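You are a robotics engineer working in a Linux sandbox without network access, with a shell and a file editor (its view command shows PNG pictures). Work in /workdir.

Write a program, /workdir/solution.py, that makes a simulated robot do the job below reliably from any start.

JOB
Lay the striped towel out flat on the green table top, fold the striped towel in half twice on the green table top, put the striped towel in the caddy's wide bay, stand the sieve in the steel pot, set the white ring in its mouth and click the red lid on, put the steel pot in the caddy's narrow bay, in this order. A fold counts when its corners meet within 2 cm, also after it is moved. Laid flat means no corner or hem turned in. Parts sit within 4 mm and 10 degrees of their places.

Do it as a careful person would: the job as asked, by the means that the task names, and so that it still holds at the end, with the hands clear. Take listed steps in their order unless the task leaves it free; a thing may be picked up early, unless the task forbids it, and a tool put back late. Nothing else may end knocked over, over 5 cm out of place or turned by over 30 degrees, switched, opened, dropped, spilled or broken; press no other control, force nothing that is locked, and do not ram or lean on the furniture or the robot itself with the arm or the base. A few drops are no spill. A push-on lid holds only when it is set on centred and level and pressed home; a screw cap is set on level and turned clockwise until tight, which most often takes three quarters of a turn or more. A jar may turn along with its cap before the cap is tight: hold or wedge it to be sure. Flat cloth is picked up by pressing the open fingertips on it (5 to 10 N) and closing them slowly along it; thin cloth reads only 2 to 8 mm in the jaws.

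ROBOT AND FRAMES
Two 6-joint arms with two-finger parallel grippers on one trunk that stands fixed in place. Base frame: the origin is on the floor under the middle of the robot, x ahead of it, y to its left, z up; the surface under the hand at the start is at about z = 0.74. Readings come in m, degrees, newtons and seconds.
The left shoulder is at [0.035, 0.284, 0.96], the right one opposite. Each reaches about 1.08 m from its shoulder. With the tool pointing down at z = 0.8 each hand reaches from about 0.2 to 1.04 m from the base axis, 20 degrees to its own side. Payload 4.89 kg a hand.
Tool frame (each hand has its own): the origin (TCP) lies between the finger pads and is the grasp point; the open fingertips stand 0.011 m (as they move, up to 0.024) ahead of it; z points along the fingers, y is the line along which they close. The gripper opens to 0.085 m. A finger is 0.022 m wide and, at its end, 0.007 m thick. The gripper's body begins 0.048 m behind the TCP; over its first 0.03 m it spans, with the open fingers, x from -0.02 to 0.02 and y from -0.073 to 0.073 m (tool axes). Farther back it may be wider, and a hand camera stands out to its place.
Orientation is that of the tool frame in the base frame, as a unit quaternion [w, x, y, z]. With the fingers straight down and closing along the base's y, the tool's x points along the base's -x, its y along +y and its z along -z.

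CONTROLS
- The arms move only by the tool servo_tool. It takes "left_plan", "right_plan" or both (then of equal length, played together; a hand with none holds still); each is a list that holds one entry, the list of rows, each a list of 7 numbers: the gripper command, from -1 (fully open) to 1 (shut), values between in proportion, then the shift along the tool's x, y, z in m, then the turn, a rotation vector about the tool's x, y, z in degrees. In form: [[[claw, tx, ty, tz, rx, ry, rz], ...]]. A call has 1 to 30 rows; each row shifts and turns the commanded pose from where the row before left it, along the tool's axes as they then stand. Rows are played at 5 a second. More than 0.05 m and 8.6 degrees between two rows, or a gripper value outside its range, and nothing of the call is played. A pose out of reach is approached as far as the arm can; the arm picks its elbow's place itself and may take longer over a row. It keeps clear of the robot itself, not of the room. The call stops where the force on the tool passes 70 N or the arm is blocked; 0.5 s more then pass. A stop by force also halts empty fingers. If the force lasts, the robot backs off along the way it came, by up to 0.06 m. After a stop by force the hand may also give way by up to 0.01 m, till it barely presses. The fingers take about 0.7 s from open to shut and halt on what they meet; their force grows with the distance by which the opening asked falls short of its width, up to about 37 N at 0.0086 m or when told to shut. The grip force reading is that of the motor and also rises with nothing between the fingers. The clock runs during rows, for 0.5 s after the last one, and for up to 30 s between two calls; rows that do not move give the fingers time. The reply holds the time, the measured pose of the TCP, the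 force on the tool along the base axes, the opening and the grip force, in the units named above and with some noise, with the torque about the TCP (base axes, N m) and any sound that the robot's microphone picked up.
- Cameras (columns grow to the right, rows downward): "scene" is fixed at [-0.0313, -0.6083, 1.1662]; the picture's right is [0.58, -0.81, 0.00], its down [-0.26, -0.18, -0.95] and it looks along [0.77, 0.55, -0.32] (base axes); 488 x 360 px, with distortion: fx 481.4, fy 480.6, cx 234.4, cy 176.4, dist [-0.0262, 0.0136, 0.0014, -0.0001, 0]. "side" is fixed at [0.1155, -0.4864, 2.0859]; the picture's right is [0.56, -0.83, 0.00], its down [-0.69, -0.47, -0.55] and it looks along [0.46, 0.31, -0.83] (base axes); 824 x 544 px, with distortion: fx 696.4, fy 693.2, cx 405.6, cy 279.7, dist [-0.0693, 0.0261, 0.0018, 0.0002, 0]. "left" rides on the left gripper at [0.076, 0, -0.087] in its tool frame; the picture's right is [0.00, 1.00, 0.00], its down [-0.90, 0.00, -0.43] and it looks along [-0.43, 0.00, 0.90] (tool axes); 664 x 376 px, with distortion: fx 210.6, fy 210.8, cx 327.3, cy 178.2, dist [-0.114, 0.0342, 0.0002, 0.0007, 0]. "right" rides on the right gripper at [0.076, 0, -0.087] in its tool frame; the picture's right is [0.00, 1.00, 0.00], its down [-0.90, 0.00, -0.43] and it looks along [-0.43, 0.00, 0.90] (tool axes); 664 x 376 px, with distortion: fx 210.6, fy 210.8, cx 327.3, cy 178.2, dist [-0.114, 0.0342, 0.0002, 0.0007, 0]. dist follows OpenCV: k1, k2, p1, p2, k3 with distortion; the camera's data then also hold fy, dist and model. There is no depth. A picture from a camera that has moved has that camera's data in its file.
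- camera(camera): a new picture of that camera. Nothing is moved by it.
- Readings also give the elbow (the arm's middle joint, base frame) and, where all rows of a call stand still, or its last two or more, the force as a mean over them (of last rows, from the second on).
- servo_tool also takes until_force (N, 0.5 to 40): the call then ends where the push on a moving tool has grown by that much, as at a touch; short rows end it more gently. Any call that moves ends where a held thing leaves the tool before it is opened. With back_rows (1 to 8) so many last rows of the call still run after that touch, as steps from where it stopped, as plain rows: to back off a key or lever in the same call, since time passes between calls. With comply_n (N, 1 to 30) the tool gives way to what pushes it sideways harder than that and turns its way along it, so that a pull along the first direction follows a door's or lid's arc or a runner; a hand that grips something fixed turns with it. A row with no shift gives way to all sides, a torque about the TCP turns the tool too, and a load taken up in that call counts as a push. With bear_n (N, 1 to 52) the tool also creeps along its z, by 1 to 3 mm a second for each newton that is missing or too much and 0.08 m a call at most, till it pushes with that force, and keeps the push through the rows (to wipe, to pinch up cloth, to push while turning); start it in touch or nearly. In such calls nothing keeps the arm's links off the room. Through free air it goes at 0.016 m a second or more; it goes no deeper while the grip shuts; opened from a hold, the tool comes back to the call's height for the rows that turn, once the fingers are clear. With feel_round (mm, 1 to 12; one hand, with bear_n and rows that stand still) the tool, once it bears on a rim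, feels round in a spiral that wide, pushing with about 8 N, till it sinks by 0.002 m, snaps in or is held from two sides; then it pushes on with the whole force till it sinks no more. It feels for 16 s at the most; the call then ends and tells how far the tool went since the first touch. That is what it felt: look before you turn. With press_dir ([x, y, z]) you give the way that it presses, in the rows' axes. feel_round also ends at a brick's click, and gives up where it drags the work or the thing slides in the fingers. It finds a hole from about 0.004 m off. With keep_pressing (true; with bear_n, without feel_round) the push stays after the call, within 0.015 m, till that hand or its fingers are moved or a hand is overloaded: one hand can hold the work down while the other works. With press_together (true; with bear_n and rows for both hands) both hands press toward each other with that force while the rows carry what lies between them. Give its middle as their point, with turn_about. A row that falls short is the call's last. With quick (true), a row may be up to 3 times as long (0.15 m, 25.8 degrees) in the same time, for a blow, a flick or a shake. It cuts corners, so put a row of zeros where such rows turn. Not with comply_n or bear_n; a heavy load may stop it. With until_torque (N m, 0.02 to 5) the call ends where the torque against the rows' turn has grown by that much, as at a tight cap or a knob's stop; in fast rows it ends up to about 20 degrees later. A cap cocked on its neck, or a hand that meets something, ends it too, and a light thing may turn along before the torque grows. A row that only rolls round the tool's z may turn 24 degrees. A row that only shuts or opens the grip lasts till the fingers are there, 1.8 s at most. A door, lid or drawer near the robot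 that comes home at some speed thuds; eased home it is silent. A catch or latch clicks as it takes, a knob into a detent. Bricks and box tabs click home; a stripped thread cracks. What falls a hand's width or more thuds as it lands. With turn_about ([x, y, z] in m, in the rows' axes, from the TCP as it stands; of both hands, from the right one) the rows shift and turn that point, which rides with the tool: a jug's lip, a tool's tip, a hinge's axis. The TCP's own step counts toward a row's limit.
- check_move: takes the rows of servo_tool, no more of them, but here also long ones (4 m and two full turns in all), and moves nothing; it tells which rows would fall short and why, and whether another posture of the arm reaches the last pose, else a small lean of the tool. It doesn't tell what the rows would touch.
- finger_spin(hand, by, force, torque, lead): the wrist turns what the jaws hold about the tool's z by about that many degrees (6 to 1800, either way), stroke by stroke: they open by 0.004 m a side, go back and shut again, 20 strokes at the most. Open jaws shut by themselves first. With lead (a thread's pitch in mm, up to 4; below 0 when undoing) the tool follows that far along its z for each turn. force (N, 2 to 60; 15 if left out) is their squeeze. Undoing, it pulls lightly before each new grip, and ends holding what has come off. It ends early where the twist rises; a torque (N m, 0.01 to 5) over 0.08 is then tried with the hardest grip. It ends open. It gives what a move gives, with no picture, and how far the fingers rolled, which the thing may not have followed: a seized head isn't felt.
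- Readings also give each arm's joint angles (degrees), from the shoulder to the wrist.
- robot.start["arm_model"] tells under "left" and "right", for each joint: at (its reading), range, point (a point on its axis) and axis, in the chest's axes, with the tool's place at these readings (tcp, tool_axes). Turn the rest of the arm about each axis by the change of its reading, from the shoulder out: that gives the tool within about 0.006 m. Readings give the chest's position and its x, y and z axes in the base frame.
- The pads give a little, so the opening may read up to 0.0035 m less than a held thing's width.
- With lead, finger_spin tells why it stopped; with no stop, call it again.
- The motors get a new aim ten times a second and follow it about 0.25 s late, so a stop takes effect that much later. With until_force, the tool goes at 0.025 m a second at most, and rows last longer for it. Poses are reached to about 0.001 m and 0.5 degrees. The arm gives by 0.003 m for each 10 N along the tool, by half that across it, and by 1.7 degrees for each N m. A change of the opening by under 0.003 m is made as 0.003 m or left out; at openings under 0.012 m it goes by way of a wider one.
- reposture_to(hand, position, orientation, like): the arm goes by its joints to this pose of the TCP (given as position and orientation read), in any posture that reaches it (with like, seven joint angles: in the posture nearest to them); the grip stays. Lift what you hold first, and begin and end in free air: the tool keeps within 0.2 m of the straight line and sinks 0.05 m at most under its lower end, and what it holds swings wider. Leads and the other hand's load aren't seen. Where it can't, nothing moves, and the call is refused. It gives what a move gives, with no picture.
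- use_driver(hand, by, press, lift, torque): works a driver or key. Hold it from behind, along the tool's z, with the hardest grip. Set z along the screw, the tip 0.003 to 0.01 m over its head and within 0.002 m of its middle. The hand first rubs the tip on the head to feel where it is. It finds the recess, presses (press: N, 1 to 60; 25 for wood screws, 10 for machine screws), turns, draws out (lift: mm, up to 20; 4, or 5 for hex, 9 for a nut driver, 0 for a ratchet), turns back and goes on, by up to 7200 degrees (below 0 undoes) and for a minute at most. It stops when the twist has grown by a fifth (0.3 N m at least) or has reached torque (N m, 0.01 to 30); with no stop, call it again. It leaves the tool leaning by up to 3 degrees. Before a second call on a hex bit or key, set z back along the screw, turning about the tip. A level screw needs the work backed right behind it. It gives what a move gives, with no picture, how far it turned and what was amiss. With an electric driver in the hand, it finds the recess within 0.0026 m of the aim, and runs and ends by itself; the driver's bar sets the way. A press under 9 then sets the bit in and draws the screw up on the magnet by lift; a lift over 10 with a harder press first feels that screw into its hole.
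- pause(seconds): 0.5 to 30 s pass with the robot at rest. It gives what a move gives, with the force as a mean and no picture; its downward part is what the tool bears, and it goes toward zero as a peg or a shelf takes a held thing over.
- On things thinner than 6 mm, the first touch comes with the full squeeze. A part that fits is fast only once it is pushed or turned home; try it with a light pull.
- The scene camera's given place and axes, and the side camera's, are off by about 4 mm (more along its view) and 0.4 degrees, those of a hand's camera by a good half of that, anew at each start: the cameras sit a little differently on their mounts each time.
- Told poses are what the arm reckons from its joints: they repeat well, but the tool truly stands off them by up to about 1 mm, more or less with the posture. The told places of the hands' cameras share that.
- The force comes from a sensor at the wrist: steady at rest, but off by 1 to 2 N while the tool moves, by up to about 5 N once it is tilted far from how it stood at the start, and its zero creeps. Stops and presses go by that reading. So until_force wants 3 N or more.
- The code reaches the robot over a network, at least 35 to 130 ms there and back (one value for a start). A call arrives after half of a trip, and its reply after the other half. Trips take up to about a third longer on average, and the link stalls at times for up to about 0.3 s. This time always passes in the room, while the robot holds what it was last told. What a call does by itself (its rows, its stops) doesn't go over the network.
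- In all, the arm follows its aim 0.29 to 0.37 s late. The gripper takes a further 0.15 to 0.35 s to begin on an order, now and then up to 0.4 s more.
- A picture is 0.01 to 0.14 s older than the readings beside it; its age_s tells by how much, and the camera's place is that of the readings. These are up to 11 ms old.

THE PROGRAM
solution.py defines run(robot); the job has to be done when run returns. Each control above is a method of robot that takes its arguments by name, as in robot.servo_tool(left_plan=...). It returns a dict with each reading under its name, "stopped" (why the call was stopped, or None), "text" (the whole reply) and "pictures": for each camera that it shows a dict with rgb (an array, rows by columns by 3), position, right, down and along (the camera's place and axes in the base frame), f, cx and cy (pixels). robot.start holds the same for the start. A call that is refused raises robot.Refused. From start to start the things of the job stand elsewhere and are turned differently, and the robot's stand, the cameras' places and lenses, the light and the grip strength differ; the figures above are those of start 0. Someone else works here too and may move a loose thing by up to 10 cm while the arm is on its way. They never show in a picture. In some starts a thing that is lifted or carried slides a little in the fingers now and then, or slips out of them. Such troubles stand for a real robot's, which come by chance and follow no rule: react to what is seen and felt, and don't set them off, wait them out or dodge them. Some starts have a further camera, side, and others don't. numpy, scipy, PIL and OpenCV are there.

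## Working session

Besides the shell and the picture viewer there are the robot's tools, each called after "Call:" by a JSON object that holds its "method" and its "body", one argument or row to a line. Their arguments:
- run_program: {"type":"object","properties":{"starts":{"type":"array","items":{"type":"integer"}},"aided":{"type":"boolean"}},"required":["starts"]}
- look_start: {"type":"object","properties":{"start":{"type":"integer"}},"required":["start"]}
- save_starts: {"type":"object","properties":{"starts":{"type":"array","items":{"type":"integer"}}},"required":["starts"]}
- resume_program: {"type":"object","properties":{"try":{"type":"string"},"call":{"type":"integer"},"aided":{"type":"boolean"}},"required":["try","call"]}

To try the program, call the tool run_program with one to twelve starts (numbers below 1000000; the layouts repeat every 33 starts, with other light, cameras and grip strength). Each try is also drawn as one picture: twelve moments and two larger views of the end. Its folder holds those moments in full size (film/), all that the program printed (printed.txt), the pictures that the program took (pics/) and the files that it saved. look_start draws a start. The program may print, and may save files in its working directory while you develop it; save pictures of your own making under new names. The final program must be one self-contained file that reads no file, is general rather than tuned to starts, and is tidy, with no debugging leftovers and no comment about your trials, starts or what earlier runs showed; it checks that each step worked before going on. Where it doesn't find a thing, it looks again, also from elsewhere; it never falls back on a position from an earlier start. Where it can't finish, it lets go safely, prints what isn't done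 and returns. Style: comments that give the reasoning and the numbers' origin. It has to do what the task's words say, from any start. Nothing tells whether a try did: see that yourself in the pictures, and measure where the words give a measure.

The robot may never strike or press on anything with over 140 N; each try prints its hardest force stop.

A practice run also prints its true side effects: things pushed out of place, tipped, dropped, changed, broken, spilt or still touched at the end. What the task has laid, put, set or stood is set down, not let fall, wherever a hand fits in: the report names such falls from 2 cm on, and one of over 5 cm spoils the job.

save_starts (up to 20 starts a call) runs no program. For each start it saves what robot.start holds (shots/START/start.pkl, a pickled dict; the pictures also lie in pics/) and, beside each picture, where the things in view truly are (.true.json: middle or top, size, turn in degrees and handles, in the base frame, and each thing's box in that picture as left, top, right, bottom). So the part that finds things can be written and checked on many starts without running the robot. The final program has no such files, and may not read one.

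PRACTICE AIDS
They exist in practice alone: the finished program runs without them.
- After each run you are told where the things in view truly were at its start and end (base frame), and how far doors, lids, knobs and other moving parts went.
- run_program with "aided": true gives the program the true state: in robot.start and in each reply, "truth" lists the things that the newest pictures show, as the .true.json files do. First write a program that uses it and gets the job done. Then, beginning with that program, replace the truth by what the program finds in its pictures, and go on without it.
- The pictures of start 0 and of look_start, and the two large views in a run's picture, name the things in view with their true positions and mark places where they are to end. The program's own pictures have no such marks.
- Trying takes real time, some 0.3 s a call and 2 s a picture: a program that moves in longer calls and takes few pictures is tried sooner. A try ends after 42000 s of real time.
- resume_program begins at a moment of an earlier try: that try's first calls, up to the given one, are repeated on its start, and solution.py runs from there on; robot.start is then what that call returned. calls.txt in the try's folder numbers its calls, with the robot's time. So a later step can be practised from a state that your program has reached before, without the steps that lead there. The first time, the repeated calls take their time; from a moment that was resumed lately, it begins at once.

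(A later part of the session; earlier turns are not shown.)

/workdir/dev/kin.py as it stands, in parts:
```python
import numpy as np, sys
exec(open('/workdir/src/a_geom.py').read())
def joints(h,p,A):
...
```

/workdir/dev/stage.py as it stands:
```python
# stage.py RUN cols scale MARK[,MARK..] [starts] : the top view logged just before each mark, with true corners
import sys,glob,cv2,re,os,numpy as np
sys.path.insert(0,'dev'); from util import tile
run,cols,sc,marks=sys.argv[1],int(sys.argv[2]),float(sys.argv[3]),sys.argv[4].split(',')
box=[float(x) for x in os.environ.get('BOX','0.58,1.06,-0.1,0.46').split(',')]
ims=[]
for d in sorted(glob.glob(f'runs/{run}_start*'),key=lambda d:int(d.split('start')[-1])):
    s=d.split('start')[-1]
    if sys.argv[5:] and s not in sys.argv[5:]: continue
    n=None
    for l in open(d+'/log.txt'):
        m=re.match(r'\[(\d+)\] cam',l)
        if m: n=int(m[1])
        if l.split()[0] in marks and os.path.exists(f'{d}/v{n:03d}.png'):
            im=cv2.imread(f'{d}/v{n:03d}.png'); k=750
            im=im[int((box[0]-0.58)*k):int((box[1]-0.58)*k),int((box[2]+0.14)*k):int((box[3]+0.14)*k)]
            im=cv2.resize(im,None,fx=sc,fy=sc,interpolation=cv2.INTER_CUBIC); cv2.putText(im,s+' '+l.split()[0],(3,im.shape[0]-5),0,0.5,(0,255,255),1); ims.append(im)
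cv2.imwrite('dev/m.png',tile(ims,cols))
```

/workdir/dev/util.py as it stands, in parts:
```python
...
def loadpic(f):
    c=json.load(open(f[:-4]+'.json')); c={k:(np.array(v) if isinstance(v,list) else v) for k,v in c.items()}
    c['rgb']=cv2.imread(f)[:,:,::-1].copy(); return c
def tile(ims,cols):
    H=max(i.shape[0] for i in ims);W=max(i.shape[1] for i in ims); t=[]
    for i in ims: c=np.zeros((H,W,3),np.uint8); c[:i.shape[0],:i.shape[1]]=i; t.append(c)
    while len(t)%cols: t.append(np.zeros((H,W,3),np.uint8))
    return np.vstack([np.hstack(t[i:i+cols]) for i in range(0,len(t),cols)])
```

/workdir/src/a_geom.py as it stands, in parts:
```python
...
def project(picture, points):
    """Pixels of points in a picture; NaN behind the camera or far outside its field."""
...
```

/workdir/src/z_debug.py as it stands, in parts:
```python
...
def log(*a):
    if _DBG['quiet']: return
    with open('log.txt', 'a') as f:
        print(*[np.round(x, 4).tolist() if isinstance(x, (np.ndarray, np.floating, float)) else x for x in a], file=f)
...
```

View /workdir/dev/m.png

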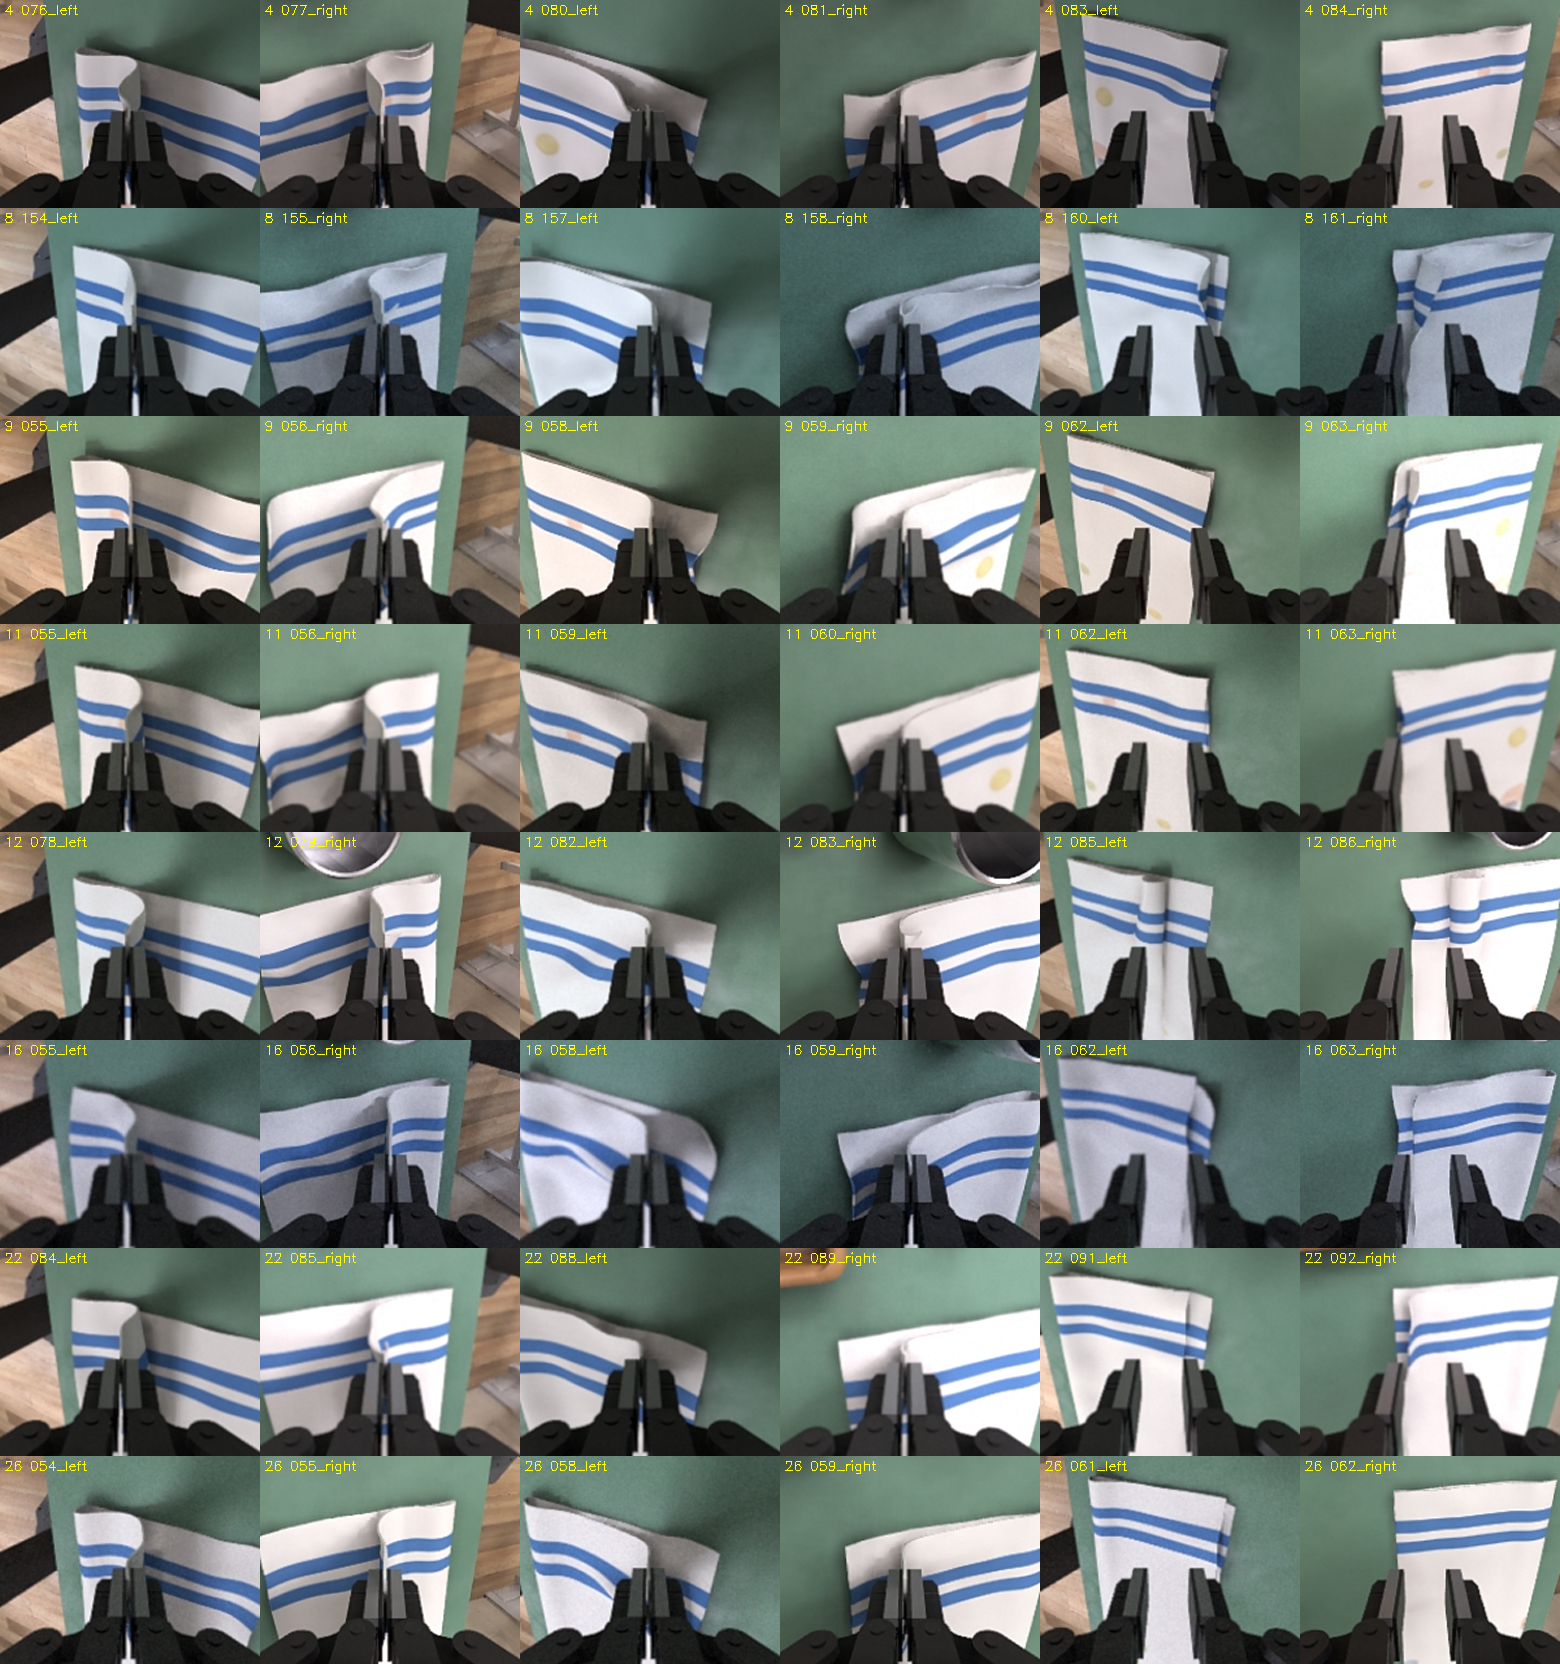

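```bash
cd /workdir && CROP=60,290,180,480 python3 dev/pick2.py 023 6 0.86 'STOWED' 0 -6,-5,-4,-3,-2,-1 1 4 11 12 16 22; grep -B32 "^STOWED" runs/023_start11/log.txt | grep -v " cam " | cut -c1-200
```

```text
caddy 0.0
caddy [0.9, -0.254] [-0.0, -1.0] [0.009800000116229057, 0.0812000036239624, 0.6345000267028809, 0.06210000067949295]
[87] t=135.8 +0.9 1 rows {'quick': True} | l [0.6012, 0.4195, 1.0196] e=[1.2, -0.5, -0.4] F=[-0.1, 0.1, -0.6] w=0.0852
[88] t=137.9 +2.1 7 rows {'quick': True} | r [0.7035, 0.1682, 0.8205] e=[-1.0, 1.2, -1.2] F=[-0.4, 0.1, 0.1] w=0.0
   TRUE [[0.873, 0.142, 0.748], [0.868, 0.136, 0.752], [0.864, 0.133, 0.743], [0.865, 0.132, 0.745]] open 0.26 top 0.762 d01,23,03,12,02,13 [9, 2, 13, 10, 14, 9]
   corner [0.6702, 0.0887] vs guess [-3.0, -3.0] vs true [-194.0, -44.0] bare 0.6944
[90] t=139.2 +1.3 3 rows  | r [0.7008, 0.164, 0.7739] e=[-0.2, 0.3, -0.8] F=[-0.4, 0.3, 0.2] w=0.0
[91] t=141.3 +2.1 7 rows {'bear_n': 4} | r [0.6279, 0.1504, 0.7669] e=[-0.4, 1.3, -2.8] F=[1.1, 0.3, 4.3] w=0.0
[92] t=142.5 +1.2 3 rows  | r [0.6273, 0.1504, 0.8251] e=[-0.6, 0.0, -0.6] F=[-0.1, -0.1, -0.4] w=0.0
edge [np.float64(0.607)] [[0.6026, 0.1448]] 11.3476
[93] t=144.2 +1.7 5 rows {'quick': True} | r [0.556, 0.1361, 0.7599] e=[-0.5, 0.6, 0.4] F=[-3.3, -1.5, -0.7] w=0.0528
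[94] t=145.6 +1.4 4 rows  | r [0.5822, 0.1404, 0.7552] e=[-0.3, -0.3, -0.6] F=[-3.7, -1.5, -1.3] w=0.0528
   TRUE [[0.801, 0.129, 0.747], [0.796, 0.123, 0.751], [0.791, 0.12, 0.743], [0.793, 0.119, 0.745]] open 0.26 top 0.762 d01,23,03,12,02,13 [9, 3, 13, 10, 14, 8]
[96] t=147.5 +1.9 1 rows  | r [0.583, 0.1404, 0.7587] e=[0.5, -0.3, 2.9] F=[-2.8, -1.4, 1.1] w=0.0036
   TRUE [[0.799, 0.128, 0.747], [0.793, 0.121, 0.75], [0.79, 0.118, 0.743], [0.791, 0.117, 0.745]] open 0.26 top 0.771 d01,23,03,12,02,13 [10, 2, 14, 8, 14, 7]
[98] t=154.1 +6.6 29 rows  | r [0.9885, -0.2185, 1.0399] e=[-2.0, -1.5, -0.4] F=[-1.6, -0.8, -1.6] w=0.0033
   TRUE [[1.021, -0.267, 0.826], [1.018, -0.275, 0.836], [0.99, -0.279, 0.836], [1.011, -0.281, 0.833]] open 0.07 top 1.04 d01,23,03,12,02,13 [13, 21, 19, 28, 35, 10]
   TRUE [[1.023, -0.267, 0.826], [1.023, -0.275, 0.836], [0.996, -0.281, 0.837], [1.014, -0.281, 0.833]] open 0.07 top 1.04 d01,23,03,12,02,13 [13, 18, 18, 28, 32, 11]
[101] t=158.6 +4.5 19 rows  | r [0.8011, -0.218, 0.7835] e=[-2.3, -1.0, 0.0] F=[-1.7, -1.0, -0.2] w=0.0033
   TRUE [[1.0, -0.268, 0.746], [0.995, -0.273, 0.748], [0.965, -0.287, 0.748], [0.985, -0.282, 0.747]] open 0.25 top 0.783 d01,23,03,12,02,13 [7, 21, 21, 33, 40, 13]
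[103] t=161.5 +2.9 8 rows  | r [0.7611, -0.2177, 0.8523] e=[-2.3, -0.7, -0.5] F=[-1.7, -1.0, -2.1] w=0.0225
   TRUE [[1.0, -0.268, 0.746], [0.995, -0.273, 0.748], [0.965, -0.287, 0.748], [0.985, -0.281, 0.747]] open 0.27 top 0.769 d01,23,03,12,02,13 [7, 21, 20, 33, 40, 13]
[105] t=163.8 +2.3 8 rows {'quick': True} | r [0.8783, -0.2183, 0.9792] e=[-1.7, -1.3, -0.8] F=[0.0, -0.1, 0.1] w=0.0852 | l [0.6015, 0.4201, 1.0198] e=[1.5, 0.1, -0.2] F=[-0.1, 0.5, -0.2] w=0.0852
   TRUE [[1.0, -0.268, 0.746], [0.995, -0.273, 0.748], [0.965, -0.287, 0.748], [0.985, -0.281, 0.747]] open 0.27 top 0.769 d01,23,03,12,02,13 [7, 21, 20, 33, 40, 13]
STOWED True
```

View /workdir/dev/m.png

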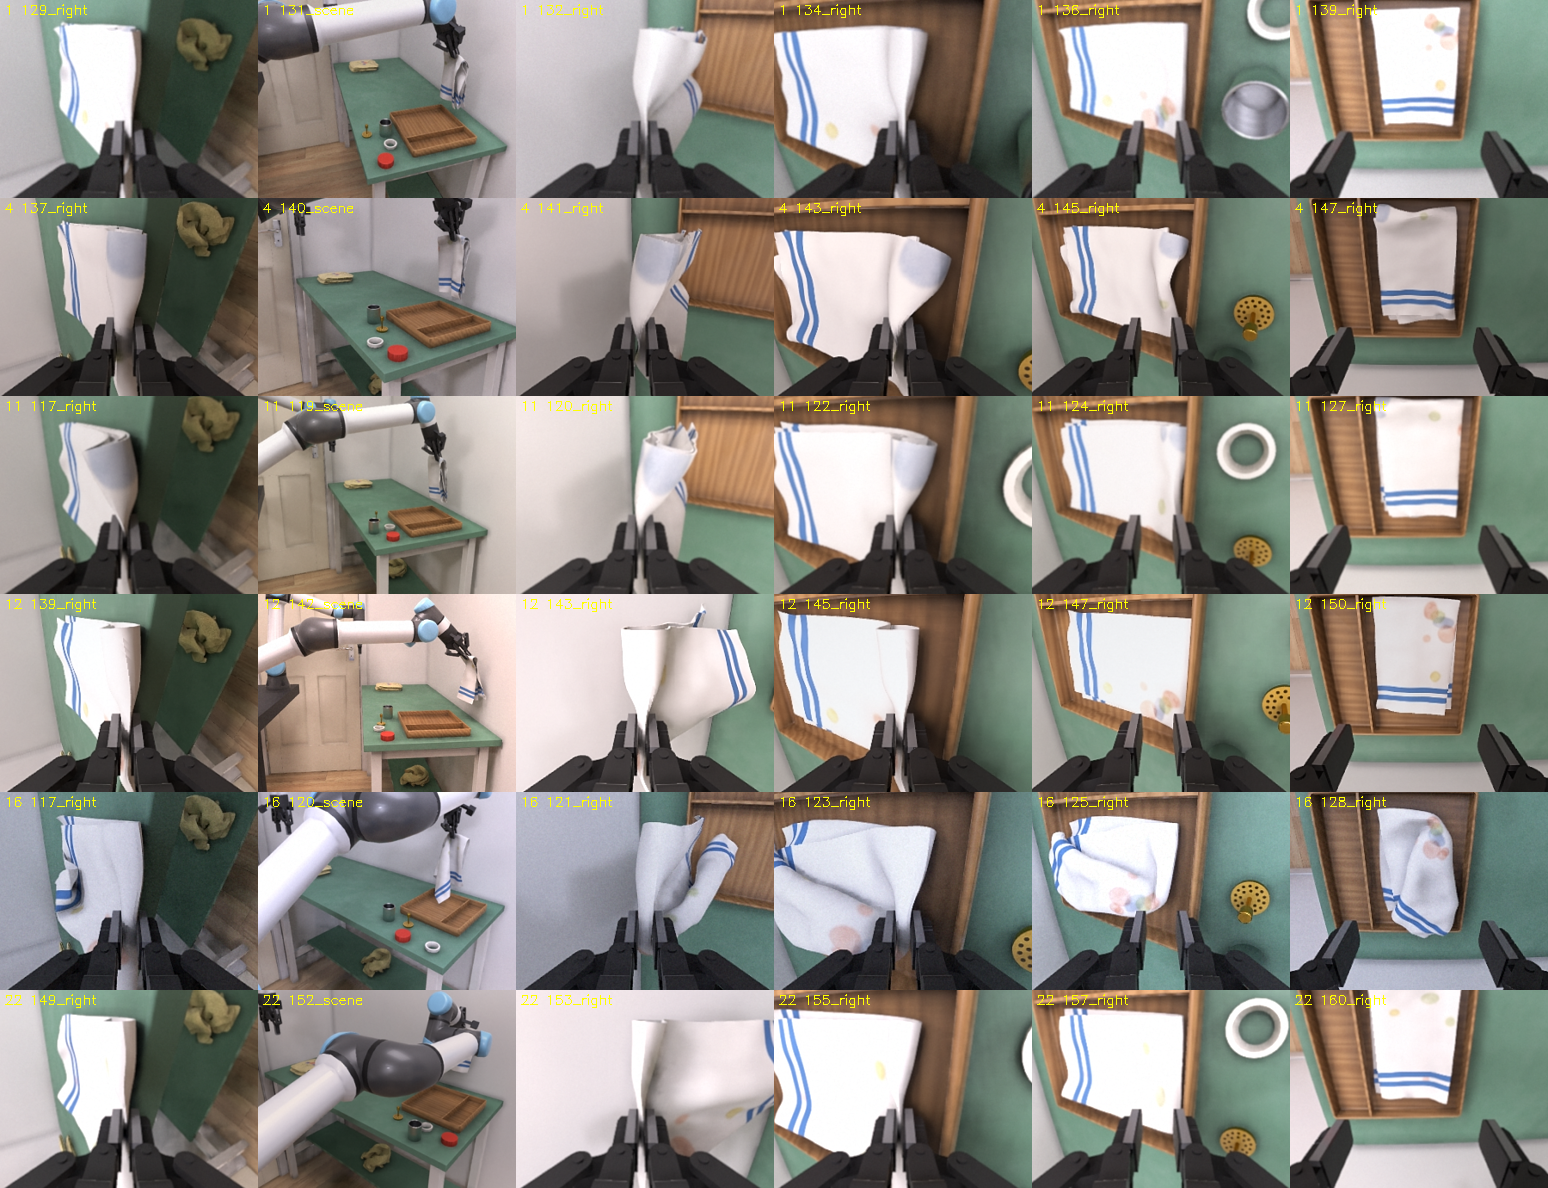

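```bash
cd /workdir && BOX=0.58,1.08,0.0,0.36 python3 dev/stage.py 023 8 0.72 TURNED,FOLD2,TURNED2
```

```text
(no output)
```

View /workdir/dev/m.png

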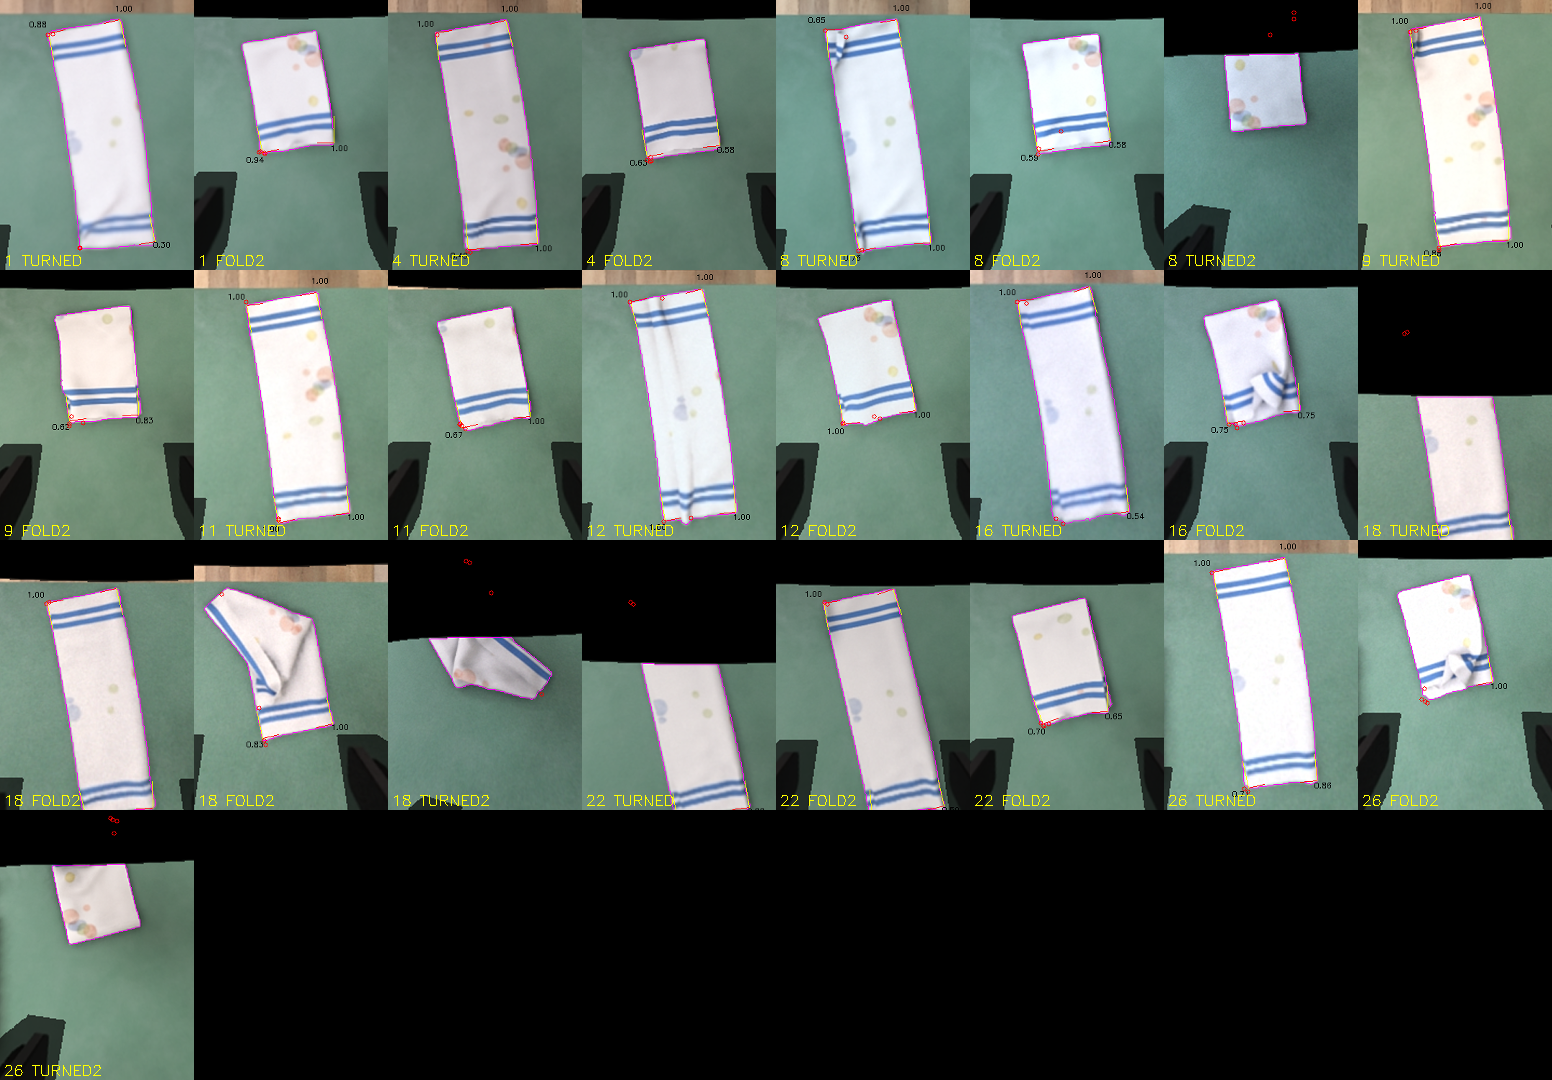

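```bash
cd /workdir && cat dev/util.py | head -40; python3 - <<'E'
import sys,glob,json,cv2,numpy as np
sys.path.insert(0,'dev'); import util
exec(open('src/a_geom.py').read())
def load(f):
    d=json.load(open(f[:-4]+'.json')); d={k:(np.array(v) if isinstance(v,list) else v) for k,v in d.items()}; d['rgb']=cv2.imread(f); return d
out=[]
for f,y0 in (('runs/023_start6/pics/036_left.png',0.37),('runs/023_start6/pics/037_right.png',-0.012)):
    p=load(f); ys,zs=np.arange(y0+0.09,y0-0.09,-0.00025),np.arange(0.77,0.66,-0.00025)
    P=np.stack(np.broadcast_arrays(0.605,ys[None,:],zs[:,None]),-1)
    im=cv2.remap(p['rgb'],np.nan_to_num(project(p,P)).astype(np.float32),None,cv2.INTER_LINEAR)
    im=cv2.convertScaleAbs(im,alpha=1.6)
    for z in range(0,90,10): cv2.line(im,(0,120+4*z),(25,120+4*z),(0,255,255),1); cv2.putText(im,str(z),(28,124+4*z),0,0.4,(0,255,255),1)
    out.append(im)
cv2.imwrite('dev/m.png',np.hstack(out))
E
```

```text
import json,glob,pickle,cv2,numpy as np,os
def load_src(*names):
    g={}
    for n in names: exec(compile(open('/workdir/src/'+n).read(),n,'exec'),g)
    return g
def loadpic(f):
    c=json.load(open(f[:-4]+'.json')); c={k:(np.array(v) if isinstance(v,list) else v) for k,v in c.items()}
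    c['rgb']=cv2.imread(f)[:,:,::-1].copy(); return c
def tile(ims,cols):
    H=max(i.shape[0] for i in ims);W=max(i.shape[1] for i in ims); t=[]
    for i in ims: c=np.zeros((H,W,3),np.uint8); c[:i.shape[0],:i.shape[1]]=i; t.append(c)
    while len(t)%cols: t.append(np.zeros((H,W,3),np.uint8))
    return np.vstack([np.hstack(t[i:i+cols]) for i in range(0,len(t),cols)])
```

View /workdir/dev/m.png

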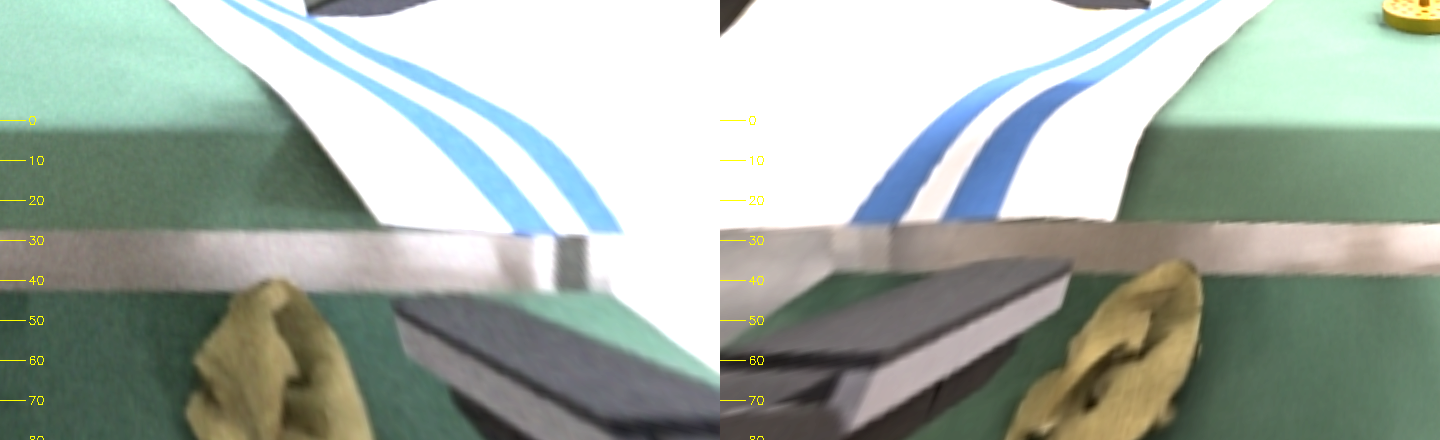

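```bash
cd /workdir && cat > dev/calib.py <<'E'
import sys,glob,re,os,cv2,numpy as np
sys.path.insert(0,'dev'); from util import *
exec(open('src/a_geom.py').read())
ims=[]; res=[]
for run in ('021','023'):
  for d in sorted(glob.glob(f'runs/{run}_start*'),key=lambda d:int(d.split('start')[-1])):
    pics=sorted(glob.glob(f'{d}/pics/*.png'),key=lambda f:int(os.path.basename(f).split('_')[0])); pics=[p for p in pics if not os.path.basename(p).startswith('000')]
    k=0
    for l in open(f'{d}/log.txt'):
        if re.match(r'\[\d+\] cam (\w+)',l): k+=1
        if l.startswith('edge'):
            fr=[float(x) for x in re.findall(r'float64\(([\d.]+)\)',l)]
            if len(fr)<2: continue
            e=0.605 if fr[0]<0.63 else 0.655
            for f,x,sg in zip(pics[k-2:k],fr,(1,-1)):
                p=loadpic(f); g=p['rgb'].astype(float).mean(2)
                prof=g[218:238,int(p['cx'])-9:int(p['cx'])+11].mean(0); i=prof[3:-3].argmin()+3
                w=np.maximum(0,min(prof[i-3],prof[i+3])-prof[i-2:i+3]); col=int(p['cx'])-9+i+w@np.arange(-2,3)/w.sum()
                off=(col-p['cx'])/p['f']*0.133
                res.append((sg,off*1000,(x-e)*1000)); print(d[5:],os.path.basename(f),p['cx'],p['cy'],round(col,2),'off mm %.1f'%(off*1000*sg),'edge err %.1f'%((x-e)*1000),p['rgb'].shape)
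                if run=='023': ims.append(cv2.resize(p['rgb'][195:275,290:370,::-1],None,fx=2.4,fy=2.4,interpolation=cv2.INTER_CUBIC))
            break
r=np.array(res)
for sg in (1,-1):
    a=r[r[:,0]==sg]; print(sg,np.polyfit(a[:,1]*sg,a[:,2],1),np.std(a[:,2]),np.std(a[:,2]-np.polyval(np.polyfit(a[:,1],a[:,2],1),a[:,1])))
cv2.imwrite('dev/m.png',tile(ims,8))
E
python3 dev/calib.py | tail -28
```

```text
021_start26 039_left.png 327.3 178.2 328.25 off mm 0.6 edge err 3.5 (376, 664, 3)
021_start26 040_right.png 327.3 178.2 325.25 off mm 1.3 edge err 3.5 (376, 664, 3)
023_start1 052_left.png 327.3 178.2 329.16 off mm 1.2 edge err 2.0 (376, 664, 3)
023_start1 053_right.png 327.3 178.2 328.95 off mm -1.0 edge err 0.5 (376, 664, 3)
023_start3 052_left.png 327.3 178.2 326.23 off mm -0.7 edge err 0.5 (376, 664, 3)
023_start3 053_right.png 327.3 178.2 323.41 off mm 2.5 edge err 5.5 (376, 664, 3)
023_start4 061_left.png 327.3 178.2 328.6 off mm 0.8 edge err 1.5 (376, 664, 3)
023_start4 062_right.png 327.3 178.2 323.62 off mm 2.3 edge err 3.5 (376, 664, 3)
023_start6 028_left.png 327.3 178.2 323.07 off mm -2.7 edge err -1.5 (376, 664, 3)
023_start6 029_right.png 327.3 178.2 325.39 off mm 1.2 edge err 3.5 (376, 664, 3)
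023_start8 119_left.png 327.3 178.2 320.31 off mm -4.4 edge err 4.0 (376, 664, 3)
023_start8 120_right.png 327.3 178.2 324.11 off mm 2.0 edge err 3.5 (376, 664, 3)
023_start9 039_left.png 327.3 178.2 330.87 off mm 2.3 edge err 4.0 (376, 664, 3)
023_start9 040_right.png 327.3 178.2 324.99 off mm 1.5 edge err 4.0 (376, 664, 3)
023_start11 040_left.png 327.3 178.2 327.3 off mm -0.0 edge err 3.5 (376, 664, 3)
023_start11 041_right.png 327.3 178.2 323.79 off mm 2.2 edge err 1.5 (376, 664, 3)
023_start12 040_left.png 327.3 178.2 327.74 off mm 0.3 edge err 1.5 (376, 664, 3)
023_start12 041_right.png 327.3 178.2 326.08 off mm 0.8 edge err 1.0 (376, 664, 3)
023_start16 039_left.png 327.3 178.2 326.77 off mm -0.3 edge err 0.5 (376, 664, 3)
023_start16 040_right.png 327.3 178.2 330.3 off mm -1.9 edge err 1.5 (376, 664, 3)
023_start18 039_left.png 327.3 178.2 325.65 off mm -1.0 edge err 2.0 (376, 664, 3)
023_start18 040_right.png 327.3 178.2 322.39 off mm 3.1 edge err 4.0 (376, 664, 3)
023_start22 045_left.png 327.3 178.2 322.11 off mm -3.3 edge err 0.0 (376, 664, 3)
023_start22 046_right.png 327.3 178.2 324.85 off mm 1.5 edge err 1.5 (376, 664, 3)
023_start26 039_left.png 327.3 178.2 328.66 off mm 0.9 edge err 2.5 (376, 664, 3)
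023_start26 040_right.png 327.3 178.2 325.24 off mm 1.3 edge err 4.0 (376, 664, 3)
1 [0.1788657  1.93658965] 1.5911806797716819 1.555517152588102
-1 [0.68682874 1.92203132] 1.388516416660314 1.1139023954747627
```

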